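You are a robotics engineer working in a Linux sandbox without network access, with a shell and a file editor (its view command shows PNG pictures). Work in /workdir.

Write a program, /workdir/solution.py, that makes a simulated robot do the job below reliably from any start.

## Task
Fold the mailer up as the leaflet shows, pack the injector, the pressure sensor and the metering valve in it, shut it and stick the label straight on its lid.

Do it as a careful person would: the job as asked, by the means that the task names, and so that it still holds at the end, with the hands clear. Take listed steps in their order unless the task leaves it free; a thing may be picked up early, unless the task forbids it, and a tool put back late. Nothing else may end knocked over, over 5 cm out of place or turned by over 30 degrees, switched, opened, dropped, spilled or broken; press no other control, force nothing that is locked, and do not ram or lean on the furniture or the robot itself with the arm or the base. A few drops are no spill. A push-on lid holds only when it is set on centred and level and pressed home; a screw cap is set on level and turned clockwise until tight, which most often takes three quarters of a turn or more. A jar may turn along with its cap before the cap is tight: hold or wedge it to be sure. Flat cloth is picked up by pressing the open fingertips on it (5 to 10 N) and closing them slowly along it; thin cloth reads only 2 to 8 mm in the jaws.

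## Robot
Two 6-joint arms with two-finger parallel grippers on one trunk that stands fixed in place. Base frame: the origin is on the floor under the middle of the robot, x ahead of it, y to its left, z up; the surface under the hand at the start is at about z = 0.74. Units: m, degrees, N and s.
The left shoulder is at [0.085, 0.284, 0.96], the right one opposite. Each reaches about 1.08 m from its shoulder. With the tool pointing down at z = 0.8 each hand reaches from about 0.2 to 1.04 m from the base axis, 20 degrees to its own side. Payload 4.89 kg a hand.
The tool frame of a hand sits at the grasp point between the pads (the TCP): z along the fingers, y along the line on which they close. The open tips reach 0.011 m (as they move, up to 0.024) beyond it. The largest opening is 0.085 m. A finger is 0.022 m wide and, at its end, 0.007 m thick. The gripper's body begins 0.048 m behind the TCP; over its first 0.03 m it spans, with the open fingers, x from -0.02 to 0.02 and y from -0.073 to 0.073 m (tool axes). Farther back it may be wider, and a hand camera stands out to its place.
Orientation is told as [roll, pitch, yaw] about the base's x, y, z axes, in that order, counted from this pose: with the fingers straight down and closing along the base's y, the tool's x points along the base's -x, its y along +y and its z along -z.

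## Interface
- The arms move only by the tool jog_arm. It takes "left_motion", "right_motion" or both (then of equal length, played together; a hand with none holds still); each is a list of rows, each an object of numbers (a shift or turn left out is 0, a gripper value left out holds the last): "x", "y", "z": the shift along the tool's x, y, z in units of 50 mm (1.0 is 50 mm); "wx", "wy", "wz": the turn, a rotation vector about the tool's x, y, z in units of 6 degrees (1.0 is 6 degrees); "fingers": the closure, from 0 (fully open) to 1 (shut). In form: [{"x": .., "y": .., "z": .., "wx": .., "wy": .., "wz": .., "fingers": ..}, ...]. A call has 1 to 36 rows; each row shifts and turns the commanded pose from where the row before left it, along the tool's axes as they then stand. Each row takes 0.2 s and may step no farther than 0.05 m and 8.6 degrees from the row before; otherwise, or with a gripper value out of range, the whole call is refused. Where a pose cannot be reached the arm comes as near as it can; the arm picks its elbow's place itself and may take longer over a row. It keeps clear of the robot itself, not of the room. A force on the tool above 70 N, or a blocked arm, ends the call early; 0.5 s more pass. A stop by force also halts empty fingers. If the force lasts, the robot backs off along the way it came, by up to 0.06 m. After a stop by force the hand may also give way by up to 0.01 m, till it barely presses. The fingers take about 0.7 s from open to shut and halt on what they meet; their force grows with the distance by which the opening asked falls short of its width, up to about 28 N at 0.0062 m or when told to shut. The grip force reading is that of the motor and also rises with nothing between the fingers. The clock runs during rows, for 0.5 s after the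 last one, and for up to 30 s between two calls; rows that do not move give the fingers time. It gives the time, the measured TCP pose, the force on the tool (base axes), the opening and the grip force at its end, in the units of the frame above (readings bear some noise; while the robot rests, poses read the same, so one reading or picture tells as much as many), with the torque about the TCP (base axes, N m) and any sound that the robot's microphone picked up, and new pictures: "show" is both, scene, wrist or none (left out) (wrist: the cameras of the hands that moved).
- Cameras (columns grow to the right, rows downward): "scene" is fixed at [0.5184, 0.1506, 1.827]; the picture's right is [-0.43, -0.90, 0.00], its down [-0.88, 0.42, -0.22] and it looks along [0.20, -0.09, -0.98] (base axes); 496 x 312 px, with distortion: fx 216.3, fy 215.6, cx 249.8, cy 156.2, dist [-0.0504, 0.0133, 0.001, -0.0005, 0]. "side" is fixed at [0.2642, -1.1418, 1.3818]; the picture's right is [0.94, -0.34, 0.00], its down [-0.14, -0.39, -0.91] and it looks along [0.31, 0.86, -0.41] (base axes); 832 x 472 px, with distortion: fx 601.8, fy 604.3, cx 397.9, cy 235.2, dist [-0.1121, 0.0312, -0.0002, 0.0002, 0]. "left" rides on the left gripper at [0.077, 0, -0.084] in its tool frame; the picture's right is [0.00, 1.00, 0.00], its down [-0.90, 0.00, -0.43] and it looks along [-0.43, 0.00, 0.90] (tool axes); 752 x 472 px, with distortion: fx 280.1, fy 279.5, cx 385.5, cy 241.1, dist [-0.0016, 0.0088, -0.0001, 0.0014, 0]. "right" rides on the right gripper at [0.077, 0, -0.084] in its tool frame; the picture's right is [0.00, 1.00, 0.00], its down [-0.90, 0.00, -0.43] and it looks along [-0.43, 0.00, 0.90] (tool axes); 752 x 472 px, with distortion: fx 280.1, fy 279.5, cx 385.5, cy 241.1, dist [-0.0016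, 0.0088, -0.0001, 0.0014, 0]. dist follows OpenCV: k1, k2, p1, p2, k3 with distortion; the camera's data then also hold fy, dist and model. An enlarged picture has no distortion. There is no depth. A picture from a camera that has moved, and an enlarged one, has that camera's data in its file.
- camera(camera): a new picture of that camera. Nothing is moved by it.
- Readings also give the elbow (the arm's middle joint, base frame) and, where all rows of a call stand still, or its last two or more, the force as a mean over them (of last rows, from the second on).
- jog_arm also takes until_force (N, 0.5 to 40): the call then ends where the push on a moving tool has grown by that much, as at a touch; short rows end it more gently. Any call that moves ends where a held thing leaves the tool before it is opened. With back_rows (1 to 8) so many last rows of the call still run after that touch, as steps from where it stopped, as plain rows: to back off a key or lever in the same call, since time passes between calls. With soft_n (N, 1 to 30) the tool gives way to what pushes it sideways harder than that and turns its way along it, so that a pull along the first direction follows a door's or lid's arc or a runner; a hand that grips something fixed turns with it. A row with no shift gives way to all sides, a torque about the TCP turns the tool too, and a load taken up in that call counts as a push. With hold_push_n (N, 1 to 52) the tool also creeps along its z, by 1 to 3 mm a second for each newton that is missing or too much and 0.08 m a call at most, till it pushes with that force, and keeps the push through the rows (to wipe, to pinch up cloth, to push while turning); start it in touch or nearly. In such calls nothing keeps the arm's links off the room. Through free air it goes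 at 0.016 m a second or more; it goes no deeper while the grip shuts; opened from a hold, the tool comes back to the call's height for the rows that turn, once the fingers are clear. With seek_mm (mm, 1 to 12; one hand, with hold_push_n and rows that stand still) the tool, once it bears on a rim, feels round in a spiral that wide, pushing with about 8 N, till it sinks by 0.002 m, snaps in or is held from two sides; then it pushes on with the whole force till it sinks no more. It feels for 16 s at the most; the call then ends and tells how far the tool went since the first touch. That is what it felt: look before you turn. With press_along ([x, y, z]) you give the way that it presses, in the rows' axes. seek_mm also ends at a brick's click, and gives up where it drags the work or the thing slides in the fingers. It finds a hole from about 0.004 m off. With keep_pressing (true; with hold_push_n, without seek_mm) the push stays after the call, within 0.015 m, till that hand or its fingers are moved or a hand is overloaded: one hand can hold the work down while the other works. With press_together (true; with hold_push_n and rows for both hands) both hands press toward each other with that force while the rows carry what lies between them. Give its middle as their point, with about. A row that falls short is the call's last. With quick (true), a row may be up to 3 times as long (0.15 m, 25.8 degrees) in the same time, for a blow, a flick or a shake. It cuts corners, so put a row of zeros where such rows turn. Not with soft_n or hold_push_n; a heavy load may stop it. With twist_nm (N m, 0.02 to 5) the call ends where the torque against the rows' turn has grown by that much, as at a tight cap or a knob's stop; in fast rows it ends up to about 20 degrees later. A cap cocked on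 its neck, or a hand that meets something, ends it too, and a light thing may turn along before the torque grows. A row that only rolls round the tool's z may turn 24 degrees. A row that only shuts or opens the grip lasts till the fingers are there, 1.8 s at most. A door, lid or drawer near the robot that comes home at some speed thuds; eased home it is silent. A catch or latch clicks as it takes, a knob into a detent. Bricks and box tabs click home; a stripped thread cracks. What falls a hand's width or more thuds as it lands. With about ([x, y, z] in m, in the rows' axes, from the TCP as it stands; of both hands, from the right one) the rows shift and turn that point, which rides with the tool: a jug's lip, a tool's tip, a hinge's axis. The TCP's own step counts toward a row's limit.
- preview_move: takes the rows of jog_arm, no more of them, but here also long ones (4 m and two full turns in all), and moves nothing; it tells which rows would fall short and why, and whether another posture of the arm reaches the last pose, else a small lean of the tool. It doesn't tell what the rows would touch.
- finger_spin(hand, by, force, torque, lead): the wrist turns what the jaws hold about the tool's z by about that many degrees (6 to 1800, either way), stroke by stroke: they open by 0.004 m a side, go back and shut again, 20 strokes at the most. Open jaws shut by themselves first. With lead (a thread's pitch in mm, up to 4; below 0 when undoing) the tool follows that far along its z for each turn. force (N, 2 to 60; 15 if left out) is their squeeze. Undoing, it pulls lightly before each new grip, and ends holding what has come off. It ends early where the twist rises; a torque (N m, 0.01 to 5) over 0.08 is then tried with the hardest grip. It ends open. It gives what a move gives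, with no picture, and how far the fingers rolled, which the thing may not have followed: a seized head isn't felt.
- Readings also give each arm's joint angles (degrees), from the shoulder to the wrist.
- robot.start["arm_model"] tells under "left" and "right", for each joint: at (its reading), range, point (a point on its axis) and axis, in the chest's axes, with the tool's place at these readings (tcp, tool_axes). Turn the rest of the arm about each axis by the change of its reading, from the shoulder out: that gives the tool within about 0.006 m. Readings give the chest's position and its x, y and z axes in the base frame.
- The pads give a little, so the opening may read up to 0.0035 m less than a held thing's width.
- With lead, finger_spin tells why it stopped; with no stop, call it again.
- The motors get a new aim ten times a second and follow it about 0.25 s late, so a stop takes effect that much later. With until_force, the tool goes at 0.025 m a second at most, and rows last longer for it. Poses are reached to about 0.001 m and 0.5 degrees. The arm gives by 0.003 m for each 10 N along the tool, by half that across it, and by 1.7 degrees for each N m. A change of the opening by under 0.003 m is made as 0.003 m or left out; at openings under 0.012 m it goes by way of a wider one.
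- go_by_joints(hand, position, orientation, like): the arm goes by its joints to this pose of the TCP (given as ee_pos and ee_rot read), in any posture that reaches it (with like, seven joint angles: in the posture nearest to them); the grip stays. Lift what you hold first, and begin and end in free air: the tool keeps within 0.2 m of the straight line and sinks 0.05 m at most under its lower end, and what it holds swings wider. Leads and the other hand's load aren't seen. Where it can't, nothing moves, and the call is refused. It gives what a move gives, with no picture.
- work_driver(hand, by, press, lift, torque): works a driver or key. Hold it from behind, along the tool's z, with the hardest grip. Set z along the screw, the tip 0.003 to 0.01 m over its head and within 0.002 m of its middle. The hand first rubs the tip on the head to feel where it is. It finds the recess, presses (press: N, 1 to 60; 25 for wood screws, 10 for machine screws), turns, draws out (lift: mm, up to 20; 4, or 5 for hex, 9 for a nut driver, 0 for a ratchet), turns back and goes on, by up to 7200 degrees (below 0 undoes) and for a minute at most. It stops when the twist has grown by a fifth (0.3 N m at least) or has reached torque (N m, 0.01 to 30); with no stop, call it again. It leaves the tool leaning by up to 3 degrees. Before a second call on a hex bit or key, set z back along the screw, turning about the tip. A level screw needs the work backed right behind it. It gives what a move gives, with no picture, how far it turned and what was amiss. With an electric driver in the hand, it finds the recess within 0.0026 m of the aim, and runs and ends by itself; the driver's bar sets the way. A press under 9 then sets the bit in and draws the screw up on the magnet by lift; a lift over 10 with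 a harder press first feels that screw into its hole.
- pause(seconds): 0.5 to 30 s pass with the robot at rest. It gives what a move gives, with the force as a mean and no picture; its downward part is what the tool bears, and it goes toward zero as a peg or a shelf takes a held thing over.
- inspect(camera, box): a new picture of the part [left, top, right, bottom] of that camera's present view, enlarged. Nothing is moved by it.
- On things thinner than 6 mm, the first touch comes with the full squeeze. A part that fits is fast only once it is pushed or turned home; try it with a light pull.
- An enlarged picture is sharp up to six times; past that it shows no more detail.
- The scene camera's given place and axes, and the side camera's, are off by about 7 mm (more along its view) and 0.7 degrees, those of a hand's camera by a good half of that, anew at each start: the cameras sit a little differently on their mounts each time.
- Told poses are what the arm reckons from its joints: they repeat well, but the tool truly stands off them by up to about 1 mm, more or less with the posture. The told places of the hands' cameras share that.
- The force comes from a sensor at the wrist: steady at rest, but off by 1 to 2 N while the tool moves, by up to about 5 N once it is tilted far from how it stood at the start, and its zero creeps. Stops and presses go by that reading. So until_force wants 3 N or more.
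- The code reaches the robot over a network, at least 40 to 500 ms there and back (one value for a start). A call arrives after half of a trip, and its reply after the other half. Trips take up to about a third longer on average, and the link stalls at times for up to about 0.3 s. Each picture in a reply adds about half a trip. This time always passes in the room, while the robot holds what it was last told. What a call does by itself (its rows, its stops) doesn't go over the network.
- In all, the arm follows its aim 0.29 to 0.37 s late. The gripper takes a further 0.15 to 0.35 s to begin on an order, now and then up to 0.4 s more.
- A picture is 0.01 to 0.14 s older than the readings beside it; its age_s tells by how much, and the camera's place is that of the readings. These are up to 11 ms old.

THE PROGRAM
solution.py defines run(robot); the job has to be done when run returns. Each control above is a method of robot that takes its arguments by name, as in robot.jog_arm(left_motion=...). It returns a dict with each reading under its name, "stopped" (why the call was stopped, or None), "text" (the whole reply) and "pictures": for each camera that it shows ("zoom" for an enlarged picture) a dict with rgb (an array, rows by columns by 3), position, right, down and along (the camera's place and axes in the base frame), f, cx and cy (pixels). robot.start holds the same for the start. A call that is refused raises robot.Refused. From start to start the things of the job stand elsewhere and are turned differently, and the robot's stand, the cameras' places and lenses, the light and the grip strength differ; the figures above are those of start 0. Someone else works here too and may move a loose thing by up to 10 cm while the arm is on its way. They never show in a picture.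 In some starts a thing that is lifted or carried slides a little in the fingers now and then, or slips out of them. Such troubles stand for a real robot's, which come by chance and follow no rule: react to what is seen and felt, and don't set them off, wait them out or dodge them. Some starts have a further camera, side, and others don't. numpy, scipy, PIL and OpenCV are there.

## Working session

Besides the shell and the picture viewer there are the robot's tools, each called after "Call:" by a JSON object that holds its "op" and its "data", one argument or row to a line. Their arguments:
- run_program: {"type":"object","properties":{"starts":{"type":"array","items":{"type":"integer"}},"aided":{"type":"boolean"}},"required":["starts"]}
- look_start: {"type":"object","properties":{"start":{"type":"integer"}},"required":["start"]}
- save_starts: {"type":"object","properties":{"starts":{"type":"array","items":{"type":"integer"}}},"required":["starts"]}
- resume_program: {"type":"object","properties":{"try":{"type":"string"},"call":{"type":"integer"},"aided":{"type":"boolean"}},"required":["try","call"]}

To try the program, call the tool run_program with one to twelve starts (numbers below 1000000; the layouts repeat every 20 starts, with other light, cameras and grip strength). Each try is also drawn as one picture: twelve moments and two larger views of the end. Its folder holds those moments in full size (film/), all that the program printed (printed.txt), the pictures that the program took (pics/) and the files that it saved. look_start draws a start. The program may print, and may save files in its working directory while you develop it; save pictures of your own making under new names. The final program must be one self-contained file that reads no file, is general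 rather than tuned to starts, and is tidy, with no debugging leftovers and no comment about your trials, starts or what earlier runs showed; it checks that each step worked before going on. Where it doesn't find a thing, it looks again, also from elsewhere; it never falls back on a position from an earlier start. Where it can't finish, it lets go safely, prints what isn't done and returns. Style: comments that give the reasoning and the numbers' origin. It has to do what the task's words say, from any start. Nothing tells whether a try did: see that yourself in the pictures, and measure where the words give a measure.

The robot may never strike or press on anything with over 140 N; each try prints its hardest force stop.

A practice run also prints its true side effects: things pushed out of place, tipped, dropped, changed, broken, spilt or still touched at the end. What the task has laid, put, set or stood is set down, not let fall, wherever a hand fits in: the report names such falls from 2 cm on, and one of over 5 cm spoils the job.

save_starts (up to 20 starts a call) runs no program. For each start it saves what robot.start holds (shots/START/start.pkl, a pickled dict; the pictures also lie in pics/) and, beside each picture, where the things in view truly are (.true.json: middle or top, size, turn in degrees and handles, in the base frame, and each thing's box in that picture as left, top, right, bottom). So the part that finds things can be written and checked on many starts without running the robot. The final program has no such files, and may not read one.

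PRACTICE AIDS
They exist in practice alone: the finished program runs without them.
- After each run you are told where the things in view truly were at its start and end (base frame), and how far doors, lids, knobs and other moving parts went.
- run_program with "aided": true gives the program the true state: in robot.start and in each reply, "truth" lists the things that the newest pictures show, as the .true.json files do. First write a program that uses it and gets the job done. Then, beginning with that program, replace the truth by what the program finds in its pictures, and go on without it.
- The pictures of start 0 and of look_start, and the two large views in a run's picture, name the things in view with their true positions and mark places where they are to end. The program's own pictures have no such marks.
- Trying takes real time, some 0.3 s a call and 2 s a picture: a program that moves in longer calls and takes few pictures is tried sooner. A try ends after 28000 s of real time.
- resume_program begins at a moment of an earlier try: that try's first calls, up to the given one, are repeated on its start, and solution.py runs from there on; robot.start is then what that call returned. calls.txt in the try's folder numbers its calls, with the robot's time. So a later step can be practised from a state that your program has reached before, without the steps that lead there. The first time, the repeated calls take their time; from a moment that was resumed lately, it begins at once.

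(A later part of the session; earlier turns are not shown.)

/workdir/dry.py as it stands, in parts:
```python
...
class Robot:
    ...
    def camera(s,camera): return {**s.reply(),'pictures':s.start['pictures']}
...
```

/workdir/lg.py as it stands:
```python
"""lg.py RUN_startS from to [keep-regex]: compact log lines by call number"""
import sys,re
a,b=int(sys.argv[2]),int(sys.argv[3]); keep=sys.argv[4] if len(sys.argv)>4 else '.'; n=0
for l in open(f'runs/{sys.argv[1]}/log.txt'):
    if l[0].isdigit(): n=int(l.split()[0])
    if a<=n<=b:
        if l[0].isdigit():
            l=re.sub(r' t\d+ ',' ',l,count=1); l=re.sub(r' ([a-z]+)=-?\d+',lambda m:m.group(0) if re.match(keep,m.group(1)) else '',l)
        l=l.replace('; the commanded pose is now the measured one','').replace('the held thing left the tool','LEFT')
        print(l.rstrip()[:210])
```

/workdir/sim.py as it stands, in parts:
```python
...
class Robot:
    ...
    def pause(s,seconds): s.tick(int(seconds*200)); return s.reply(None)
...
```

Call:
{"op": "resume_program", "data": {
  "try": "070_start1815",
  "call": 48,
  "aided": true
}}

```text
start 1815: the program ran to its end; ended at 78 s after 0 calls; force stops 0; side effects: wp box right inner is still touched; wp box left inner is still touched; picture: runs/074_start1815/film.png
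truly, at the start (base frame, m): mailer middle [0.694, -0.107, 0.741], turned -113.0 degrees; injector middle [0.678, 0.172, 0.75], turned -86.0 degrees; mailer inside top [0.697, -0.108, 0.743], turned -113.0 degrees; pressure sensor middle [0.77, 0.187, 0.752], turned -61.0 degrees; metering valve middle [0.632, 0.306, 0.751], turned 126.0 degrees; label middle [0.802, -0.405, 0.816], turned -76.0 degrees; mailer right outer wall middle [0.643, -0.226, 0.741], turned to -0.0 degrees (shut 90.0, open 0.0); mailer right wall top middle [0.631, -0.253, 0.741], turned to 0.0 degrees (shut 90.0, open 0.0); mailer right inner wall middle [0.619, -0.28, 0.741], turned to 0.0 degrees (shut 90.0, open 0.0); mailer right front ear middle [0.578, -0.189, 0.741], turned to -0.0 degrees (shut 90.0, open 0.0); mailer right back ear middle [0.714, -0.247, 0.741], turned to 0.0 degrees (shut 90.0, open 0.0); mailer front wall middle [0.625, -0.077, 0.741], turned to 0.0 degrees (shut 90.0, open 0.0); mailer back wall middle [0.763, -0.136, 0.741], turned to -0.0 degrees (shut 90.0, open 0.0); mailer right lid wing middle [0.788, -0.268, 0.741], turned to 0.0 degrees (shut 90.0, open 0.0); mailer lid middle [0.831, -0.165, 0.741], turned to -0.0 degrees (shut 90.0, open 0.0); label feeder middle [0.854, -0.393, 0.777], turned -76.0 degrees
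truly, at the end (base frame, m): mailer middle [0.694, -0.107, 0.742], turned -113.0 degrees; injector middle [0.722, 0.322, 0.75], turned -86.0 degrees; mailer inside top [0.697, -0.108, 0.743], turned -113.0 degrees; pressure sensor middle [0.849, 0.192, 0.752], turned -63.0 degrees; metering valve middle [0.632, 0.306, 0.751], turned 126.0 degrees; label middle [0.802, -0.405, 0.816], turned -76.0 degrees; mailer right inner wall middle [0.619, -0.28, 0.741], turned to 0.0 degrees (shut 90.0, open 0.0); mailer left inner wall middle [0.768, 0.067, 0.741], turned to 0.0 degrees (shut 90.0, open 0.0); mailer right wall top middle [0.631, -0.253, 0.741], turned to -0.0 degrees (shut 90.0, open 0.0); mailer left wall top middle [0.757, 0.04, 0.741], turned to -0.0 degrees (shut 90.0, open 0.0); mailer right outer wall middle [0.643, -0.226, 0.741], turned to -0.0 degrees (shut 90.0, open 0.0); mailer left outer wall middle [0.745, 0.013, 0.741], turned to -0.0 degrees (shut 90.0, open 0.0); mailer right back ear middle [0.714, -0.247, 0.742], turned to 0.0 degrees (shut 90.0, open 0.0); mailer left back ear middle [0.809, -0.024, 0.741], turned to 0.0 degrees (shut 90.0, open 0.0); mailer right front ear middle [0.578, -0.189, 0.742], turned to -0.0 degrees (shut 90.0, open 0.0); mailer left front ear middle [0.673, 0.034, 0.742], turned to -0.0 degrees (shut 90.0, open 0.0)
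truly, parts that move: mailer right outer wall turns from 90 (shut) to 0 (open) degrees: -0 at the start, -0 to -0 on the way, -0 at the end; mailer right wall top turns from 90 (shut) to 0 (open) degrees: 0 at the start, 0 to 0 on the way, -0 at the end; mailer right inner wall turns from 90 (shut) to 0 (open) degrees: 0 at the start, 0 to 0 on the way, 0 at the end; mailer right front ear turns from 90 (shut) to 0 (open) degrees: -0 at the start, -0 to -0 on the way, -0 at the end; mailer right back ear turns from 90 (shut) to 0 (open) degrees: 0 at the start, 0 to 0 on the way, 0 at the end; mailer front wall turns from 90 (shut) to 0 (open) degrees: 0 at the start, 0 to 0 on the way, 0 at the end; mailer back wall turns from 90 (shut) to 0 (open) degrees: -0 at the start, -0 to -0 on the way, -0 at the end; mailer right lid wing turns from 90 (shut) to 0 (open) degrees: 0 at the start, 0 to 0 on the way, 0 at the end
clock: 77.9
left_ee_pos: [0.7902, 0.0542, 0.7668]
left_ee_rot: [0.3, 0.0, 0.0]
left_contact_force: [-3.4, 1.9, 13.9]
left_ft_torque: [-0.03, 0.07, 0.01]
left_finger_gap: 0.0
left_grip_force: 28.1
left_joint angles: [17.2, 57.5, 0.0, 59.8, 117.3, 90.3, 17.3]
left_elbow: [0.4002, 0.3071, 1.1881]
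right_ee_pos: [0.6431, -0.2863, 0.7662]
right_ee_rot: [0.2, -0.1, 0.1]
right_contact_force: [-2.2, -1.0, 11.8]
right_ft_torque: [0.1, 0.13, 0.0]
right_finger_gap: 0.0
right_grip_force: 29.1
right_joint angles: [-0.1, 33.9, 0.0, 107.3, 141.3, 89.8, -0.3]
right_elbow: [0.2969, -0.414, 1.313]
left joints allow a turn about the tool's z of: [190.0, -150.0]
right joints allow a turn about the tool's z of: [170.0, -170.0]
chest position: [-0.0006, 0.0002, 0.9599]
chest axes: [[1.0, 0.0, 0.0007], [0.0, 1.0, -0.0001], [-0.0007, 0.0001, 1.0]]
None
```

```bash
cd /workdir && cat > solution.py <<'E'
def run(robot):
    for i in range(8):
        r = robot.pause(seconds=0.5)
        c = robot.camera(camera='scene')
        m = [t for t in c['truth'] if t['name'] == 'mailer']
        print(r['clock'], r['left_ee_pos'], r['left_contact_force'], r['right_ee_pos'], r['right_contact_force'], r['stopped'], m and (m[0]['centre'], m[0]['yaw']))
E
```

```text
(no output)
```

Call:
{"op": "resume_program", "data": {
  "try": "070_start1815",
  "call": 49,
  "aided": true
}}

```text
start 1815: the program ran to its end; ended at 93 s after 16 calls; force stops 1, the hardest at 392 N; side effects: none; picture: runs/075_start1815/film.png
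truly, at the start (base frame, m): mailer middle [0.694, -0.107, 0.741], turned -113.0 degrees; injector middle [0.678, 0.172, 0.75], turned -86.0 degrees; mailer inside top [0.697, -0.108, 0.743], turned -113.0 degrees; pressure sensor middle [0.77, 0.187, 0.752], turned -61.0 degrees; metering valve middle [0.632, 0.306, 0.751], turned 126.0 degrees; label middle [0.802, -0.405, 0.816], turned -76.0 degrees; mailer right outer wall middle [0.643, -0.226, 0.741], turned to -0.0 degrees (shut 90.0, open 0.0); mailer right wall top middle [0.631, -0.253, 0.741], turned to 0.0 degrees (shut 90.0, open 0.0); mailer right inner wall middle [0.619, -0.28, 0.741], turned to 0.0 degrees (shut 90.0, open 0.0); mailer right front ear middle [0.578, -0.189, 0.741], turned to -0.0 degrees (shut 90.0, open 0.0); mailer right back ear middle [0.714, -0.247, 0.741], turned to 0.0 degrees (shut 90.0, open 0.0); mailer front wall middle [0.625, -0.077, 0.741], turned to 0.0 degrees (shut 90.0, open 0.0); mailer back wall middle [0.763, -0.136, 0.741], turned to -0.0 degrees (shut 90.0, open 0.0); mailer right lid wing middle [0.788, -0.268, 0.741], turned to 0.0 degrees (shut 90.0, open 0.0); mailer lid middle [0.831, -0.165, 0.741], turned to -0.0 degrees (shut 90.0, open 0.0); label feeder middle [0.854, -0.393, 0.777], turned -76.0 degrees
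truly, at the end (base frame, m): mailer middle [0.516, -0.044, 0.742], turned -85.0 degrees; injector middle [0.722, 0.322, 0.75], turned -86.0 degrees; mailer inside top [0.52, -0.044, 0.743], turned -85.0 degrees; pressure sensor middle [0.849, 0.192, 0.752], turned -63.0 degrees; metering valve middle [0.632, 0.306, 0.751], turned 126.0 degrees; label middle [0.802, -0.405, 0.816], turned -76.0 degrees; mailer left back ear middle [0.58, 0.082, 0.742], turned to 0.0 degrees (shut 90.0, open 0.0); mailer right inner wall middle [0.532, -0.233, 0.742], turned to 1.3 degrees (shut 90.0, open 0.0); mailer right wall top middle [0.53, -0.204, 0.742], turned to -1.0 degrees (shut 90.0, open 0.0); mailer right back ear middle [0.6, -0.159, 0.742], turned to 0.0 degrees (shut 90.0, open 0.0); mailer left wall top middle [0.502, 0.115, 0.742], turned to -0.3 degrees (shut 90.0, open 0.0); mailer left inner wall middle [0.5, 0.144, 0.742], turned to 0.3 degrees (shut 90.0, open 0.0); mailer left lid wing middle [0.656, 0.079, 0.742], turned to 0.0 degrees (shut 90.0, open 0.0); mailer right outer wall middle [0.527, -0.174, 0.742], turned to 0.1 degrees (shut 90.0, open 0.0); mailer left outer wall middle [0.505, 0.085, 0.742], turned to 0.3 degrees (shut 90.0, open 0.0); mailer right lid wing middle [0.675, -0.142, 0.742], turned to 0.0 degrees (shut 90.0, open 0.0)
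truly, parts that move: mailer right outer wall turns from 90 (shut) to 0 (open) degrees: -0 at the start, -0 to 0.1 on the way, 0.1 at the end; mailer right wall top turns from 90 (shut) to 0 (open) degrees: 0 at the start, -1 to 0 on the way, -1 at the end; mailer right inner wall turns from 90 (shut) to 0 (open) degrees: 0 at the start, 0 to 1.3 on the way, 1.3 at the end; mailer right front ear turns from 90 (shut) to 0 (open) degrees: -0 at the start, -0 to -0 on the way, 0 at the end; mailer right back ear turns from 90 (shut) to 0 (open) degrees: 0 at the start, 0 to 0 on the way, 0 at the end; mailer front wall turns from 90 (shut) to 0 (open) degrees: 0 at the start, 0 to 0 on the way, 0 at the end; mailer back wall turns from 90 (shut) to 0 (open) degrees: -0 at the start, -0 to -0 on the way, -0 at the end; mailer right lid wing turns from 90 (shut) to 0 (open) degrees: 0 at the start, 0 to 0 on the way, 0 at the end
85.5 [0.5877, 0.1338, 0.7643] [-2.2, -1.5, 3.7] [0.591, -0.2355, 0.7635] [0.9, -1.8, -1.1] stopped (left hand): the force on the tool passed its limit at 392 N (the readings are from after the stop); the commanded pose is now the measured one ([0.516, -0.044, 0.741], -85.0)
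86.6 [0.5854, 0.1345, 0.7647] [0.3, 0.3, -0.3] [0.5913, -0.2361, 0.766] [-0.4, -0.1, -0.6] None ([0.516, -0.044, 0.742], -85.0)
87.7 [0.5854, 0.1345, 0.7648] [0.3, 0.4, -0.1] [0.5913, -0.2361, 0.766] [-0.6, -0.5, -0.9] None ([0.516, -0.044, 0.742], -85.0)
88.8 [0.5854, 0.1345, 0.7648] [0.3, 0.4, -0.4] [0.5913, -0.2361, 0.766] [-0.5, -0.1, -0.6] None ([0.516, -0.044, 0.742], -85.0)
90.0 [0.5854, 0.1345, 0.7648] [0.4, 0.3, 0.1] [0.5913, -0.2361, 0.766] [-0.4, -0.3, -0.7] None ([0.516, -0.044, 0.742], -85.0)
91.1 [0.5854, 0.1345, 0.7648] [0.4, 0.3, -0.1] [0.5913, -0.2361, 0.766] [-0.2, -0.2, -0.8] None ([0.516, -0.044, 0.742], -85.0)
92.2 [0.5854, 0.1345, 0.7648] [0.3, 0.2, -0.3] [0.5913, -0.2361, 0.766] [-0.2, -0.1, -0.5] None ([0.516, -0.044, 0.742], -85.0)
93.3 [0.5854, 0.1345, 0.7648] [0.5, 0.2, -0.2] [0.5913, -0.2361, 0.766] [-0.4, -0.5, -0.6] None ([0.516, -0.044, 0.742], -85.0)
```

```bash
cd /workdir && grep -H "passed its limit" runs/*/log.txt | sed -E 's/^runs\/([0-9]+_start[0-9]+)\/log.txt:([0-9]+) ([a-z_<>]+\+[0-9]+).*limit at ([0-9]+) N.*/\1 \2 \3 \4/' | cut -c1-120 | awk '{print}' | tail -50; echo; grep -h " drag+7 " runs/*/log.txt | wc -l; ls runs | wc -l; nproc
```

```text
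054_start3 164 latch+12 70
054_start3 193 roll_in+10 70
059_start3 140 slide+3 70
059_start6 112 slide+3 70
060_start18 121 slide+3 70
runs/060_start18/log.txt:# BUMP stopped in row 3 (left hand): the force on the tool passed its limit at 70 N (the readin
065_start26 164 roll_over+20 70
runs/065_start26/log.txt:# BUMP stopped in row 2 (right hand): the force on the tool passed its limit at 70 N (the readi
066_start26 158 back_off+5 95
066_start26 160 back_off+5 90
066_start26 175 latch+6 73
runs/066_start26/log.txt:# BUMP stopped in row 4 (left hand): the force on the tool passed its limit at 73 N (the readin

112
137
2
```

```bash
cd /workdir && cat f/j_lid.py; python3 lg.py 071_start1103 130 192 'r[io]w|rwt|l[io]w|lwt' | cut -c1-170
```

```text
# ---------------------------------------------------------------- the lid

HINGE = V(0, HALF_WIDTH, CARD / 2 + WALL_HEIGHT)


def along(angle):
    """The direction of a panel that leans forward from upright by that angle."""
    return V(0, -sind(angle), cosd(angle))


def brim(lid):
    return HINGE + LID_WIDTH * along(lid)


def fold_wing(job, s):
    """Turns the wing in loosely held, as far as the wrist can; then pinches it flat against the lid,
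    from where it springs back to a right angle."""
    take_hold(job, -s, pin)
    b, rig, root = job.box, job.rig, HINGE + V(s * LID_LENGTH, 0, 52)

    def held(fold, gap=6, out=0):
        return b.at(root + (20 + out) * V(s * cosd(fold), -sind(fold), 0), sided(s, -fold, 55, 90 - fold), gap)

    def over(u, front, back):
        """One finger that far in front of the lid, and the other that far (negative: behind it)."""
        return b.at(root + V(s * u, -(front + back) / 2, -3), sided(s, 0, 55, 90), front - back)

    rig.go(s, b.at((s * 185, 30, 190), sided(s, 0, 40, 90), 40), held(0, 40, 45), held(0, 40), held(0), (), ())
    rig.go(s, *map(held, range(8, 121, 8)))
    rig.go(s, held(105), held(90), held(75, 12), held(62, 24), held(62, 24, 42))
    rig.go(s, over(55, 26, -16), over(20, 26, -16), over(2, 25, -16), over(-5, 23, -4), over(-32, 21, -3))
    rig.go(s, over(-30, 5, -2), (), (), ())
    rig.go(s, over(-30, 24, -8), over(-5, 26, -12), over(20, 26, -12), over(70, 26, -12))


def fold_tuck_flap(job):
    """Turns the flap in while tipping the lid back, which keeps the wrist above the table and leaves
    the box open for packing."""
    take_hold(job, -1, pin)
    b, rig = job.box, job.rig

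    def held(lid, fold, gap=7, out=0):
        return b.at(brim(lid) + V(25, 0, 0) + (20 + out) * along(lid + fold), rot('x', lid + fold) @ tool(0, 20, 90), gap)

    lid, fold = job.angle('lid'), job.angle('tuck flap')
    rig.go(1, b.at((110, -20, 215), tool(0, 20, 90), 40), held(lid, fold, 40, 50), held(lid, fold, 40), held(lid, fold), (), ())
    rig.go(1, *[held(*step) for step in np.linspace((lid, fold), (-70, 138), 13)[1:]])
    rig.go(1, held(-73, 120), held(-74, 100))
    rig.go(1, held(-62, 90), held(-48, 80), held(-36, 72, 24), held(-34, 68, 24, 50))


def shut_lid(job):
    """The back finger brings the lid forward. Then the front finger bends the tuck flap in under it,
    so that its edge passes inside the front wall, and the lid is pushed down."""
    take_hold(job, -1, steady)
    b, rig = job.box, job.rig

    def on_lid(lid, below=20):
        return brim(lid) - below * along(max(lid, 0)) + CARD / 2 * along(lid - 90)

    def behind(p, lean, gap):
        """The inner edge of the back fingertip at p."""
        return b.at(p + V(-5, 0, 1.5) + along(lean + 90) * gap / 2, rot('x', lean) @ tool(0, 8, 90), gap)

    def spanning(lid, fold):
        span = on_lid(lid) - brim(lid) - 27 * along(lid + fold) - CARD / 2 * along(lid + fold - 90)
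        return behind(on_lid(lid), math.degrees(math.atan2(span[2], span[1])), np.linalg.norm(span))

    first = min(job.angle('lid'), 57) - 15
    sweep = [(first, -60), (first, 0)] + [(lid, np.interp(lid, (0, 30), (12, 20))) for lid in (-30, -15, 0, 15, 30, 42, 50) if lid > first]
    rig.go(1, b.at((40, 70, 225), tool(0, 8, 90), 80), *[behind(on_lid(*step), 0, 80) for step in sweep])
    rig.go(1, behind(on_lid(50), -8, 80), behind(on_lid(50), -8, 43), (), spanning(50, 70), spanning(50, 85))
    rig.go(1, spanning(50, 100), spanning(52, 112), spanning(56, 120), ())
    rig.go(1, spanning(62, 119), spanning(67, 116), spanning(70, 113))
    rig.go(1, behind(on_lid(72), 14, 46), *[behind(on_lid(lid), 6, 55) for lid in (80, 87, 94)])
    rig.go(1, behind(on_lid(90) + 95 * UP, 8, 55))
    release(job)


def past_the_hinge(job, s, higher):
    """A lid that is ajar hardly shows from the front, so the nearer hand looks from behind."""
    b = job.box
    if s != (1 if b.origin[1] < 0 else -1):
        return job.lookout(s, higher)
    return viewpoint(b.world((s * 100, 150, 260 + higher / 2)), b.world((0, 105, 50)), b.yaw + 90 + s * 90)


# ---------------------------------------------------------------- packing

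# name: (u and v of the grip, forward lean of the hand, which keeps its knuckles off the lid).
# Valve and sensor lie along the back wall and the injector in front of them, its port forward.
SEATS = {'metering valve': (39, 23, 17), 'pressure sensor': (-48, 24, 17), 'injector': (4, -6, -2)}


def in_box(job, name):
    """Whether all of the part lies between the walls, give or take what a picture tells."""
    points = np.pad(part_cloud(name, *job.parts[name]), ((0, 0), (0, 1)))
    return bool(np.all(abs(job.box.local(points)[:, :2]) < (HALF_LENGTH, HALF_WIDTH + 8)))


def pack_part(job, name):
    (u, v, lean), width, rig = SEATS[name], GRIPS[name][1], job.rig

    def deliver(yaw):
        part, port = job.parts[name]
        turn = wrap(yaw + job.box.yaw + (180 if port > 0 else 0) - part.yaw) - job.box.yaw
        beside = lambda z: job.box.at((-215, -10, z), upright(turn), width)[0]
        put = lambda z: job.box.at(V(port * u, v, CARD + GRIP_HEIGHT) + z * along(lean), rot('x', lean) @ upright(turn), width)[:2]
        held = carry(job, spinning(job, beside(CARRY_HEIGHT), job.box.yaw + turn))
        if held:
            job.look(hands=[1])
            held = carry(job, [(beside(OVER_WALL),), put(OVER_WALL - 8)])
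        if held and rig.go(-1, put(12), step=5, until_force=8, carrying=True) == 'touch':
            raise Bump('something is in the way')
        if held and rig.gap(-1) > 12 and set_down(job, name, put(-4), put(75)):
            rig.go(-1, job.box.at((-130, -20, 140), rot('x', lean) @ upright(turn), width)[:2])
            picture, = job.pictures_from({-1: viewpoint(job.box.world((0, -35, 330)), job.box.origin, job.box.yaw + 90)})
            seen = parts_in(picture, [name])
            job.parts.update(seen)
            if not seen:
                find_parts(job, [name])
        else:
            find_again(job, name)

    job.look()
    handle(job, name, deliver)


# ---------------------------------------------------------------- the label
# Half of it sticks out of the feeder. It peels off with about 10 N if it is lifted by the very corner;
# held nearer its middle it clings hard enough to lift the feeder.

LABEL_GRIP, LABEL_TOOL = V(43, -14.5, 2.1), tool(-90, 65, 90)
LID_TOP = 54.5


def label_grip(frame, shift=(0, 0, 0), gap=0):
    return frame.at(LABEL_GRIP + shift, LABEL_TOOL, gap)


def see_label(job):
    """From close by, for the corner has to be met within a few mm."""
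    for _ in range(3):
        was = job.label
        picture, = job.pictures_from({1: viewpoint(was.world((0, -110, 215)), was.origin, was.yaw + 90)})
        matches = FEEDER.find(picture, was)
        if matches[0][0] < 0.42:
            find_feeder(job)
            continue
        score, job.label = LABEL.find(picture, matches[0][1])[0]
        DEV.part('label', score, (job.label, 1))  #dev
        if np.linalg.norm(job.label.origin - was.origin) < 15:
            return
    raise GiveUp('the label was not found')


def take_label(job):
    """Where the label still pulls after a short lift, it is let go and gripped farther out."""
    rig = job.rig
    for outward in (0, 2, 3):
        see_label(job)
        at = lambda v, z, gap=0: label_grip(job.label, (outward, v, z), gap)
        rig.go(1, job.label.at((43, -90, 110), tool(-90, 30, 90), 30), at(-45, 25, 30), at(0, 0, 30))
        free = rig.force(1)[2]
        rig.go(1, at(0, 0), (), (), ())
        rig.go(1, at(0, 16), (), (), (), step=2)
        if free - rig.force(1)[2] < 7:
            rig.go(1, at(0, 40), at(-30, 70), step=10)
            return
        rig.go(1, at(0, 0), at(0, 0, 12), (), at(-30, 0, 12), step=3)
        rig.go(1, at(-45, 25, 30), at(-60, 90, 30))
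    raise GiveUp('the label would not peel off')


def label_spot(job):
    """Right of the lid's middle, as on the leaflet."""
    return Frame(*job.box.world((20, 0, 0))[:2], job.box.yaw, LID_TOP)


def lay_label(job):
    """Lays the held label loosely on the lid, and anew till it is seen to lie straight, as it may
    have turned in the fingers. Returns the frame for the right hand's grip, or None if that is empty."""
    rig, shift, turn = job.rig, np.zeros(3), 0.0
    for _ in range(4):
        spot = label_spot(job)
        grip = Frame(*spot.world(shift)[:2], spot.yaw + turn, LID_TOP)
        rig.go(1, label_grip(grip, (0, -10, 80)), label_grip(grip, (0, 0, 35)), step=20)
        rig.go(1, label_grip(grip, (0, 4, 19)), label_grip(grip, (0, 1, 7)), step=4)
        picture, = job.pictures_from({-1: viewpoint(spot.world((-130, 10, 240)), spot.origin, spot.yaw + 60)})
        job.mailer = track_mailer([picture], [job.mailer]) or job.mailer
        score, label = LABEL.find(picture, spot, LID_TOP + 4)[0]
        DEV.part('label', score, (label, 1))  #dev
        spot, planned = label_spot(job), spot
        if score > 0.5:
            if np.linalg.norm(spot.local(label.origin)[:2]) < 7 and abs(wrap(label.yaw - spot.yaw)) < 2.5:
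                return grip
            shift, turn = label.local(grip.origin), wrap(grip.yaw - label.yaw)
        rig.go(1, label_grip(grip, (0, 0, 35)), step=8)
        if score <= 0.5 and np.linalg.norm(spot.origin - planned.origin) < 10:
            rig.go(1, label_grip(grip, (0, -40, 110)))
            return None
    raise GiveUp('the label would not lie straight')


def stick_label(job):
    """It only sticks where it is pressed, and it clings to the finger under it: the left hand presses
    it down before the right one draws out, and then dabs it all over."""
    let_go(job)
    for _ in range(3):
        take_label(job)
        grip = lay_label(job)
        if grip:
            break
    else:
        raise GiveUp('the label did not come with the hand')
    rig, spot = job.rig, label_spot(job)
    dab = lambda u, v, z: spot.at((u + PAD_HALF_WIDTH, v, z), sided(-1, 0, 12, 90), on=UP)
    rig.go(-1, spot.at((-90, 0, 110), sided(-1, 0, 25)), dab(-60, 14, 70), dab(-20, 14, 30), dab(-20, 14, 4))
    rig.go(-1, dab(-20, 14, -8), (), step=3)
    rig.go(1, (None, None, 8), (), ())
    rig.go(1, label_grip(grip, (0, -11, 7))[:2], label_grip(grip, (0, -25, 12))[:2], step=1.5)
    rig.go(1, label_grip(grip, (0, -50, 60))[:2], job.box.at((150, -90, 170), tool(-90, 30, 60), 8), job.lookout(1))
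    rig.go(-1, dab(-20, 14, 10))
    for v in (20, 0, -20):
        rig.go(-1, *[point for u in range(-36, 37, 18) for point in (dab(u, v, 10), dab(u, v, -4), (), dab(u, v, 10))], step=20)
    rig.go(-1, dab(36, -20, 70))
    picture, = job.pictures_from({-1: viewpoint(spot.world((0, -30, 260)), spot.origin, spot.yaw + 90)})
    job.mailer = track_mailer([picture], [job.mailer]) or job.mailer
    score, label = LABEL.find(picture, label_spot(job), LID_TOP)[0]
    DEV.part('label', score, (label, 1))  #dev
    if score < 0.7 or abs(wrap(label.yaw - job.box.yaw)) > 5:
        raise GiveUp('it does not lie straight on the lid')
132 brace+10 L[0,0,1]e1g82 r[0,1,2]e1g0 low=47 (565 -42 -89 t0)
133 brace+11 L[0,1,7]e4g85 r[0,1,2]e1g0 low=47 (565 -42 -89 t0)
134 brace+14 L[0,0,6]e5g26 r[0,1,2]e1g0 low=47 (565 -42 -89 t0) ['stopped in row 9 (left hand): LEFT']
135 brace+14 L[0,1,7]e1g27 r[0,1,2]e0g0 low=47 (565 -42 -89 t0)
136 look+6 l[0,1,7]e1g27 R[1,1,2]e0g0 low=47 (565 -42 -89 t0)
LOOK [137] n138 (563.3 -42.4 -89.4) err x-1.7 y-0.4 yaw-0.4
138 roll_over+18 l[1,0,6]e2g27 R[1,0,3]e0g0 @70.9,1.9,94.7 low=47 riw=14 row=90 rwt=32 (565 -42 -89 t1)
139 roll_over+20 l[0,0,7]e1g27 R[1,-1,3]e1g0 @57.0,2.8,64.1 low=47 riw=12 row=90 rwt=71 (565 -41 -89 t0)
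140 roll_over+21 l[0,-1,7]e2g27 R[0,2,3]e1g0 @65.9,1.9,41.2 low=47 riw=35 row=87 rwt=93 (565 -42 -89 t0)
141 roll_in+15 L[-2,1,34]e2g32 r[0,2,2]e1g0 low=47 riw=32 row=88 rwt=96 (565 -42 -89 t0)
142 latch+8 l[-3,2,34]e2g31 R[1,9,0]e2g0 @70.7,6.2,14.3 low=47 riw=63 row=89 rwt=97 (565 -42 -89 t0)
143 latch+12 l[-2,-1,34]e3g31 R[0,9,0]e3g0 @76.7,6.5,15.5 low=47 riw=84 row=89 rwt=83 (565 -43 -89 t0)
144 latch+12 l[-2,0,34]e2g31 R[-1,8,-1]e2g0 @83.5,6.3,17.3 low=47 riw=105 row=90 rwt=70 (565 -43 -89 t0)
145 latch+12 l[-3,1,34]e2g31 R[0,9,-2]e2g0 @86.6,6.7,17.2 low=47 riw=109 row=90 rwt=72 (565 -43 -89 t0)
146 latch+12 l[-3,-1,34]e3g31 R[0,12,-2]e4g0 @87.0,6.7,17.3 low=47 riw=108 row=90 rwt=72 (565 -44 -89 t0)
147 latch+17 L[0,-4,14]e2g28 r[0,8,0]e2g0 @-99.1,5.7,33.5 low=44 riw=108 row=90 rwt=72 (565 -45 -89 t0)
148 latch+19 l[0,-5,14]e2g28 R[1,11,7]e5g0 @89.6,7.4,9.0 low=36 riw=100 row=90 rwt=80 (565 -46 -89 t0) ['heard: click']
149 latch+21 l[0,-3,14]e2g28 R[1,-1,0]e1g0 @82.8,6.3,8.7 low=36 riw=99 row=90 rwt=80 (564 -46 -89 t0)
150 latch+22 l[0,-2,14]e2g28 R[0,-1,0]e1g0 @76.4,6.0,70.1 low=36 riw=99 row=90 rwt=80 (564 -46 -89 t0)
151 press_home+4 l[0,-2,14]e2g28 R[0,0,0]e1g0 low=36 riw=99 row=90 rwt=80 (564 -46 -89 t0)
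152 press_home+5 l[2,-4,14]e2g28 R[-13,-2,55]e24g0 low=36 riw=85 row=90 rwt=94 (564 -46 -89 t0)
153 press_home+6 l[0,-2,14]e2g28 R[1,0,0]e1g0 low=35 rwt=94 (564 -46 -89 t0)
154 release+2 L[0,0,0]e24g24 r[0,0,0]e1g0 low=36 rwt=94 (564 -45 -89 t0) ['stopped in row 4 (left hand): LEFT']
155 release+2 L[-1,0,0]e1g24 r[0,1,0]e0g0 low=36 rwt=94 (564 -45 -89 t0)
156 release+2 L[0,0,0]e1g24 r[1,0,1]e0g0 riw=85 row=90 rwt=94 (564 -45 -89 t0)
157 look+6 L[0,0,-1]e1g24 R[0,1,2]e1g0 row=90 rwt=94 (564 -45 -89 t0)
LOOK [158, 159] n165 (563.4 -45.2 -89.5) err x-0.6 y-0.2 yaw-0.5
160 press_home+4 l[-1,1,0]e1g24 R[0,0,0]e1g0 riw=85 row=90 rwt=94 (564 -45 -89 t0)
161 press_home+5 l[-1,0,0]e1g24 R[-10,-2,55]e24g0 riw=85 row=90 rwt=94 (565 -45 -89 t0)
162 press_home+6 l[0,0,0]e1g24 R[0,0,0]e2g0 riw=85 row=90 rwt=94 (564 -45 -89 t0)
=== step 8 roll in the left end wall call 162 t=280
# try
163 pin+4 l[-1,1,0]e1g24 R[0,0,0]e1g0 riw=85 row=90 rwt=94 (564 -45 -89 t0)
164 pin+5 l[-1,1,0]e1g24 R[2,0,17]e7g0 riw=85 row=90 rwt=94 (563 -45 -89 t0)
165 pin+6 l[0,1,0]e1g24 R[-2,-3,39]e6g0 riw=85 row=90 rwt=94 (563 -45 -89 t0)
166 look+6 L[0,1,0]e1g24 r[-1,-3,39]e6g0 riw=85 row=90 rwt=94 (563 -45 -89 t0)
LOOK [167] n124 (562.9 -44.7 -89.6) err x-0.1 y+0.3 yaw-0.6
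168 roll_over+18 L[0,1,2]e1g0 r[-2,-1,38]e6g0 @-70.6,2.0,95.9 liw=14 lwt=30 riw=85 row=90 rwt=94 (563 -45 -89 t0)
169 roll_over+20 L[1,0,2]e1g0 r[-3,0,39]e6g0 @-56.7,1.9,63.8 liw=12 low=90 lwt=71 riw=85 row=90 rwt=94 (563 -45 -89 t0)
170 roll_over+21 L[0,-3,3]e1g0 r[-4,0,39]e6g0 @-64.7,2.0,40.0 liw=33 low=88 lwt=95 riw=85 row=90 rwt=94 (563 -45 -89 t0)
171 latch+8 L[1,-9,0]e3g0 r[-3,1,39]e6g0 @-69.7,6.2,14.0 liw=62 low=89 lwt=97 riw=85 row=90 rwt=94 (563 -45 -89 t0)
172 latch+12 L[-2,-10,1]e3g0 r[-3,1,39]e6g0 @-76.0,6.0,15.6 liw=87 low=89 lwt=80 riw=85 row=90 rwt=94 (563 -45 -89 t0)
173 latch+12 L[-1,-8,0]e2g0 r[-3,1,39]e6g0 @-83.3,6.0,16.8 liw=108 low=90 lwt=70 riw=85 row=90 rwt=94 (563 -45 -89 t0)
174 latch+12 L[1,-11,-2]e3g0 r[-3,2,39]e6g0 @-84.8,6.1,16.8 liw=109 low=90 lwt=71 riw=85 row=90 rwt=94 (563 -45 -89 t0)
175 latch+12 L[-1,-16,-1]e5g0 r[-3,3,38]e6g0 @-85.2,6.0,16.8 liw=109 low=90 lwt=71 riw=85 row=90 rwt=94 (563 -45 -89 t0)
176 latch+19 L[1,-9,5]e5g0 r[-3,2,38]e6g0 @-85.1,6.6,7.9 liw=100 low=90 lwt=80 riw=85 row=90 rwt=94 (563 -45 -89 t0) ['heard: click']
177 latch+21 L[-1,1,0]e0g0 r[-2,2,38]e6g0 @-77.0,6.5,7.2 liw=99 low=90 lwt=80 riw=85 row=90 rwt=94 (563 -45 -89 t0)
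178 latch+22 L[-1,1,0]e1g0 r[-2,2,39]e6g0 @-71.5,6.5,70.1 liw=99 low=90 lwt=80 riw=85 row=90 rwt=94 (563 -45 -89 t0)
179 press_home+4 L[-1,1,0]e1g0 r[-3,1,39]e6g0 liw=99 low=90 lwt=80 riw=85 row=90 rwt=94 (563 -45 -89 t0)
180 press_home+5 L[-12,5,52]e24g0 r[2,1,39]e6g0 liw=85 low=90 lwt=94 riw=85 row=90 rwt=94 (563 -45 -89 t0)
181 press_home+6 L[-1,0,0]e1g0 r[-1,0,40]e6g0 lwt=94 riw=85 row=90 rwt=94 (563 -45 -89 t0)
182 look+6 L[-1,0,0]e1g0 r[-1,0,40]e6g0 liw=85 riw=85 row=90 rwt=94 (563 -45 -89 t0)
LOOK [183] n111 (562.6 -44.5 -89.5) err x-0.4 y+0.5 yaw-0.5
=== step 9 fold in the left wing call 183 t=320
# try
184 fold_wing+13 L[0,1,0]e2g6 r[-1,0,41]e6g0 lwt=94 riw=85 row=90 rwt=94 (563 -45 -89 t0)
185 fold_wing+14 L[-1,5,-1]e1g6 r[0,1,39]e6g0 lwt=94 riw=85 row=90 rwt=94 (563 -45 -89 t0)
186 fold_wing+15 L[-1,2,0]e2g24 r[0,0,40]e6g0 lwt=94 riw=85 row=90 rwt=94 (563 -45 -89 t0)
187 fold_wing+16 L[-1,1,0]e1g24 r[-1,0,40]e6g0 lwt=94 riw=85 row=90 rwt=94 (563 -45 -89 t0)
188 fold_wing+17 L[0,-2,2]e2g8 r[-1,0,40]e6g0 lwt=94 riw=85 row=90 rwt=94 (563 -45 -89 t0)
189 fold_wing+18 L[0,1,0]e1g38 r[-1,-1,41]e6g0 lwt=94 riw=85 row=90 rwt=94 (562 -44 -89 t0)
190 look+6 L[0,0,-1]e1g38 r[0,0,40]e6g0 liw=85 riw=85 row=90 rwt=94 (562 -44 -89 t0)
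LOOK [191] n132 (561.1 -43.8 -89.1) err x-0.9 y+0.2 yaw-0.1
=== step 10 fold in the right wing call 191 t=340
# try
192 release+2 l[0,0,0]e2g38 R[0,0,0]e17g0 riw=85 row=90 rwt=94 (561 -44 -89 t0)
```

```bash
cd /workdir && python3 - <<'E'
import numpy as np
def calls(r):
    o=[];t0=0
    for l in open(f'runs/{r}/calls.txt'):
        w=l.split(); t=float(w[1]); o.append(f"{w[0]}:{t-t0:.1f}{w[3][0]}"); t0=t
    return o
print(' '.join(calls('070_start1103')[130:317]))
print()
print(' '.join(calls('071_start1103')[130:319]))
E
python3 lg.py 071_start1103 262 282 zzz | cut -c1-150
```

```text
131:0.2c 132:3.1j 133:2.3j 134:2.9j 135:0.9j 136:0.1c 137:5.6j 138:1.5j 139:1.1j 140:2.3j 141:3.4j 142:1.7j 143:1.7j 144:0.9j 145:0.9j 146:2.2j 147:2.3j 148:2.1j 149:1.3j 150:0.9j 151:1.9j 152:2.3j 153:1.0j 154:1.7j 155:1.0j 156:3.8j 157:0.1c 158:0.2c 159:4.1j 160:1.9j 161:1.4j 162:6.1j 163:1.5j 164:1.7j 165:0.9j 166:0.1c 167:5.1j 168:1.5j 169:1.1j 170:2.9j 171:1.1j 172:1.1j 173:0.8j 174:2.3j 175:2.1j 176:2.1j 177:1.0j 178:1.9j 179:1.7j 180:2.4j 181:0.1c 182:4.2j 183:3.8j 184:2.7j 185:3.6j 186:2.1j 187:1.2j 188:1.9j 189:1.5j 190:2.0j 191:1.1j 192:2.6j 193:0.1c 194:0.2c 195:5.8j 196:1.4j 197:1.7j 198:0.9j 199:0.1c 200:4.1j 201:3.7j 202:2.7j 203:3.6j 204:1.5j 205:1.7j 206:3.1j 207:0.1c 208:4.1j 209:3.1j 210:1.9j 211:1.6j 212:2.7j 213:0.1c 214:2.2j 215:1.2j 216:3.4j 217:0.1c 218:0.1c 219:3.0j 220:1.1j 221:0.1c 222:1.3j 223:2.1j 224:1.9j 225:1.2j 226:3.1j 227:0.9j 228:0.1c 229:2.5j 230:3.1j 231:1.5j 232:1.5j 233:1.7j 234:1.7j 235:3.0j 236:0.1c 237:2.2j 238:0.1c 239:0.2c 240:3.6j 241:1.6j 242:0.1c 243:1.9j 244:2.1j 245:2.1j 246:1.3j 247:5.7j 248:0.9j 249:0.1c 250:2.2j 251:3.0j 252:1.8j 253:1.4j 254:1.7j 255:1.3j 256:3.1j 257:0.1c 258:2.1j 259:0.1c 260:0.2c 261:4.3j 262:1.7j 263:0.1c 264:1.9j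 265:2.1j 266:2.1j 267:1.2j 268:4.9j 269:0.9j 270:0.1c 271:3.2j 272:3.1j 273:1.2j 274:2.5j 275:1.6j 276:1.5j 277:3.1j 278:0.1c 279:4.2j 280:1.2j 281:1.7j 282:0.9j 283:0.1c 284:4.9j 285:2.1j 286:2.3j 287:1.1j 288:1.3j 289:2.3j 290:1.2j 291:1.9j 292:1.3j 293:2.3j 294:0.1c 295:0.2c 296:3.7j 297:0.1c 298:4.6j 299:2.3j 300:2.9j 301:2.3j 302:4.7j 303:2.5j 304:2.3j 305:0.1c 306:5.8j 307:1.7j 308:1.3j 309:4.3j 310:3.7j 311:0.9j 312:4.7j 313:5.3j 314:5.3j 315:1.0j 316:3.1j 317:0.1c

131:0.1c 132:3.2j 133:2.2j 134:2.9j 135:3.5j 136:0.9j 137:0.1c 138:5.7j 139:1.5j 140:1.1j 141:2.6j 142:2.9j 143:1.1j 144:1.1j 145:0.9j 146:0.9j 147:2.2j 148:2.3j 149:1.9j 150:1.5j 151:0.9j 152:1.8j 153:1.5j 154:1.1j 155:1.5j 156:1.3j 157:3.7j 158:0.1c 159:0.1c 160:4.3j 161:1.8j 162:2.4j 163:6.1j 164:1.6j 165:1.7j 166:0.9j 167:0.1c 168:5.1j 169:2.3j 170:1.1j 171:2.8j 172:1.2j 173:1.0j 174:0.9j 175:0.9j 176:2.5j 177:2.1j 178:1.4j 179:0.9j 180:1.8j 181:2.4j 182:2.5j 183:0.1c 184:4.2j 185:3.8j 186:2.7j 187:3.6j 188:1.5j 189:1.7j 190:2.3j 191:0.1c 192:2.1j 193:1.3j 194:3.4j 195:0.0c 196:0.2c 197:5.0j 198:1.4j 199:1.7j 200:0.9j 201:0.1c 202:4.9j 203:3.7j 204:2.7j 205:3.1j 206:1.5j 207:1.8j 208:2.3j 209:0.1c 210:4.1j 211:3.2j 212:1.8j 213:1.9j 214:2.7j 215:0.1c 216:2.1j 217:1.3j 218:2.5j 219:0.1c 220:0.1c 221:3.0j 222:1.7j 223:0.1c 224:2.0j 225:2.1j 226:2.0j 227:1.3j 228:3.1j 229:0.9j 230:0.1c 231:2.5j 232:3.1j 233:1.5j 234:1.5j 235:1.7j 236:1.6j 237:3.1j 238:0.2c 239:2.2j 240:0.1c 241:0.2c 242:3.6j 243:1.7j 244:0.1c 245:1.9j 246:2.1j 247:1.9j 248:1.2j 249:5.5j 250:0.9j 251:0.1c 252:2.4j 253:3.1j 254:1.9j 255:1.5j 256:1.7j 257:1.3j 258:3.1j 259:0.0c 260:2.2j 261:0.1c 262:0.1c 263:4.3j 264:1.6j 265:0.1c 266:1.9j 267:2.1j 268:2.1j 269:1.2j 270:4.9j 271:0.9j 272:0.2c 273:2.5j 274:3.0j 275:1.9j 276:1.4j 277:1.7j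 278:2.4j 279:3.9j 280:0.1c 281:4.1j 282:1.3j 283:1.7j 284:0.9j 285:0.1c 286:4.9j 287:2.1j 288:2.2j 289:1.2j 290:2.1j 291:2.3j 292:1.3j 293:1.9j 294:1.3j 295:3.1j 296:0.1c 297:0.1c 298:4.0j 299:0.1c 300:4.6j 301:1.9j 302:2.9j 303:2.3j 304:4.6j 305:2.5j 306:1.5j 307:0.1c 308:5.0j 309:1.7j 310:1.2j 311:4.3j 312:4.6j 313:0.8j 314:4.7j 315:5.3j 316:5.3j 317:1.1j 318:3.1j 319:0.1c
263 pick_up+9 L[0,0,0]e1g85 r[0,0,2]e0g24 (559 -44 -89 t0)
264 pick_up+11 L[0,-1,1]e2g60 r[1,1,2]e0g24 (559 -44 -89 t0)
PART injector 0.83 port 1 [588. 341.] -108 truth [1.4 7.4] 0 tilt 12 z 10
266 pick_up+23 L[0,0,1]e2g41 r[1,1,2]e0g24 (559 -44 -89 t0)
267 pick_up+24 L[0,0,1]e1g41 r[1,1,2]e0g24 (559 -44 -89 t0)
268 pick_up+25 L[1,0,1]e1g19 r[1,1,2]e0g24 (559 -44 -89 t0)
269 carry+2 L[0,0,-3]e2g19 r[0,1,2]e0g24 grip 27.9 (559 -44 -89 t0)
270 carry+2 L[0,0,-2]e2g19 r[1,1,2]e0g24 grip 28.3 (559 -44 -89 t0)
271 look+6 l[0,0,-2]e2g18 R[1,1,2]e0g24 (559 -44 -89 t0)
LOOK [272] n171 (557.5 -44.4 -89.0) err x-1.5 y-0.4 yaw+0.0
273 carry+2 L[0,0,-3]e2g18 r[0,1,2]e1g24 grip 27.6 (559 -44 -89 t0)
274 deliver+9 L[0,0,-3]e2g18 r[1,1,2]e0g24 (559 -44 -89 t0)
275 carry+2 L[0,0,-3]e5g18 r[0,1,2]e0g24 grip 27.7 (559 -44 -89 t0) ['stopped in row 6 (left hand): the force on the tool changed by as much as was as
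276 set_down+5 L[0,0,0]e0g25 r[0,1,2]e0g24 (559 -44 -89 t0)
277 set_down+6 L[0,0,0]e0g25 r[1,1,2]e0g24 (559 -44 -89 t0)
278 deliver+12 L[0,-1,0]e1g25 r[0,1,2]e0g24 (559 -44 -89 t0)
279 deliver+13 L[1,0,0]e1g85 r[0,1,2]e0g24 (559 -44 -89 t0)
PART injector 0.71 port 1 [550. -34.] 92 truth [-0.6  8. ] -1 tilt 12 z 13
PART pressure sensor 0.69 port 1 [577.   5.] 89 truth [-1.2  0.3] 1 tilt 24 z 15
PART metering valve 0.76 port 1 [580. -92.] 88 truth [1.  0.5] 2 tilt 0 z 14
=== step 15 shut the lid call 280 t=502
# try
281 steady+3 L[0,0,0]e1g0 r[0,1,2]e0g24 (559 -44 -89 t0)
282 steady+4 L[-3,0,9]e4g0 r[0,1,2]e0g24 (559 -44 -89 t0)
```

```bash
cd /workdir && cat > solution.py <<'E'
def run(robot):
    print('\n'.join(l for l in robot.start['text'].split('\n') if 'joint' not in l and 'chest' not in l and 'elbow' not in l))
E
```

```text
(no output)
```

Call:
{"op": "resume_program", "data": {
  "try": "070_start1103",
  "call": 187,
  "aided": true
}}

```text
start 1103: the program ran to its end; ended at 330 s after 0 calls; force stops 1, the hardest at 70 N; side effects: wp box is still touched; wp box left dust is still touched; wp box front is still touched; picture: runs/076_start1103/film.png
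truly, at the start (base frame, m): mailer middle [0.639, -0.01, 0.741], turned -90.0 degrees; injector middle [0.6, 0.29, 0.75], turned -108.0 degrees; mailer inside top [0.643, -0.01, 0.743], turned -90.0 degrees; pressure sensor middle [0.748, 0.36, 0.752], turned -87.0 degrees; metering valve middle [0.754, 0.174, 0.751], turned 171.0 degrees; label middle [0.682, -0.4, 0.816], turned -100.0 degrees; label feeder middle [0.734, -0.409, 0.777], turned -100.0 degrees; mailer right inner wall middle [0.64, -0.199, 0.741], turned to 0.0 degrees (shut 90.0, open 0.0); mailer left inner wall middle [0.638, 0.178, 0.741], turned to 0.0 degrees (shut 90.0, open 0.0); mailer right wall top middle [0.639, -0.17, 0.741], turned to 0.0 degrees (shut 90.0, open 0.0); mailer left wall top middle [0.638, 0.149, 0.741], turned to -0.0 degrees (shut 90.0, open 0.0); mailer right outer wall middle [0.639, -0.14, 0.741], turned to -0.0 degrees (shut 90.0, open 0.0); mailer right back ear middle [0.713, -0.131, 0.741], turned to 0.0 degrees (shut 90.0, open 0.0); mailer left front ear middle [0.564, 0.11, 0.741], turned to -0.0 degrees (shut 90.0, open 0.0); mailer left outer wall middle [0.638, 0.12, 0.741], turned to -0.0 degrees (shut 90.0, open 0.0); mailer right front ear middle [0.565, -0.132, 0.741], turned to -0.0 degrees (shut 90.0, open 0.0)
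truly, at the end (base frame, m): mailer middle [0.562, -0.046, 0.742], turned -89.0 degrees; injector middle [0.596, 0.338, 0.75], turned -108.0 degrees; mailer inside top [0.566, -0.046, 0.743], turned -89.0 degrees; pressure sensor middle [0.748, 0.36, 0.752], turned -87.0 degrees; metering valve middle [0.813, 0.176, 0.751], turned 172.0 degrees; label middle [0.682, -0.4, 0.816], turned -100.0 degrees; mailer left lid wing middle [0.596, 0.034, 0.842], turned to 132.5 degrees (shut 90.0, open 0.0); mailer right inner wall middle [0.564, -0.142, 0.768], turned to 85.4 degrees (shut 90.0, open 0.0); mailer right outer wall middle [0.564, -0.149, 0.768], turned to 89.5 degrees (shut 90.0, open 0.0); mailer right wall top middle [0.564, -0.146, 0.794], turned to 93.8 degrees (shut 90.0, open 0.0); mailer right back ear middle [0.592, -0.145, 0.767], turned to 89.4 degrees (shut 90.0, open 0.0); mailer right front ear middle [0.536, -0.146, 0.767], turned to 89.4 degrees (shut 90.0, open 0.0); mailer left wall top middle [0.561, 0.055, 0.794], turned to 93.8 degrees (shut 90.0, open 0.0); mailer back wall middle [0.611, -0.045, 0.768], turned to 90.0 degrees (shut 90.0, open 0.0); mailer front wall middle [0.513, -0.046, 0.768], turned to 89.0 degrees (shut 90.0, open 0.0); mailer left back ear middle [0.589, 0.055, 0.767], turned to 89.4 degrees (shut 90.0, open 0.0)
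truly, parts that move: mailer right inner wall turns from 90 (shut) to 0 (open) degrees: 0 at the start, 0 to 110.1 on the way, 85.4 at the end; mailer left inner wall turns from 90 (shut) to 0 (open) degrees: 0 at the start, 0 to 109.2 on the way, 85.1 at the end; mailer right wall top turns from 90 (shut) to 0 (open) degrees: 0 at the start, -0.1 to 94.2 on the way, 93.8 at the end; mailer left wall top turns from 90 (shut) to 0 (open) degrees: -0 at the start, -0.1 to 96.1 on the way, 93.8 at the end; mailer right outer wall turns from 90 (shut) to 0 (open) degrees: -0 at the start, -0 to 102.4 on the way, 89.5 at the end; mailer right back ear turns from 90 (shut) to 0 (open) degrees: 0 at the start, -1 to 172 on the way, 89.4 at the end; mailer left front ear turns from 90 (shut) to 0 (open) degrees: -0 at the start, -10.8 to 172 on the way, 89.4 at the end; mailer left outer wall turns from 90 (shut) to 0 (open) degrees: -0 at the start, -0 to 102.2 on the way, 90.5 at the end
clock: 329.5
left_ee_pos: [0.6047, 0.0489, 0.8544]
left_ee_rot: [0.1, -54.8, -90.5]
left_contact_force: [-0.5, 0.7, -0.2]
left_ft_torque: [-0.04, -0.03, 0.03]
left_finger_gap: 0.0384
left_grip_force: 0.0
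right_ee_pos: [0.5644, -0.1097, 0.7685]
right_ee_rot: [-13.1, -7.1, 92.1]
right_contact_force: [1.0, -2.8, 6.2]
right_ft_torque: [-0.08, 0.26, 0.08]
right_finger_gap: 0.0
right_grip_force: 22.7
stops so far: 1, the hardest at 70 N
stopped in row 4 (right hand): the force on the tool passed its limit at 70 N (the readings are from after the stop); the commanded pose is now the measured one
```

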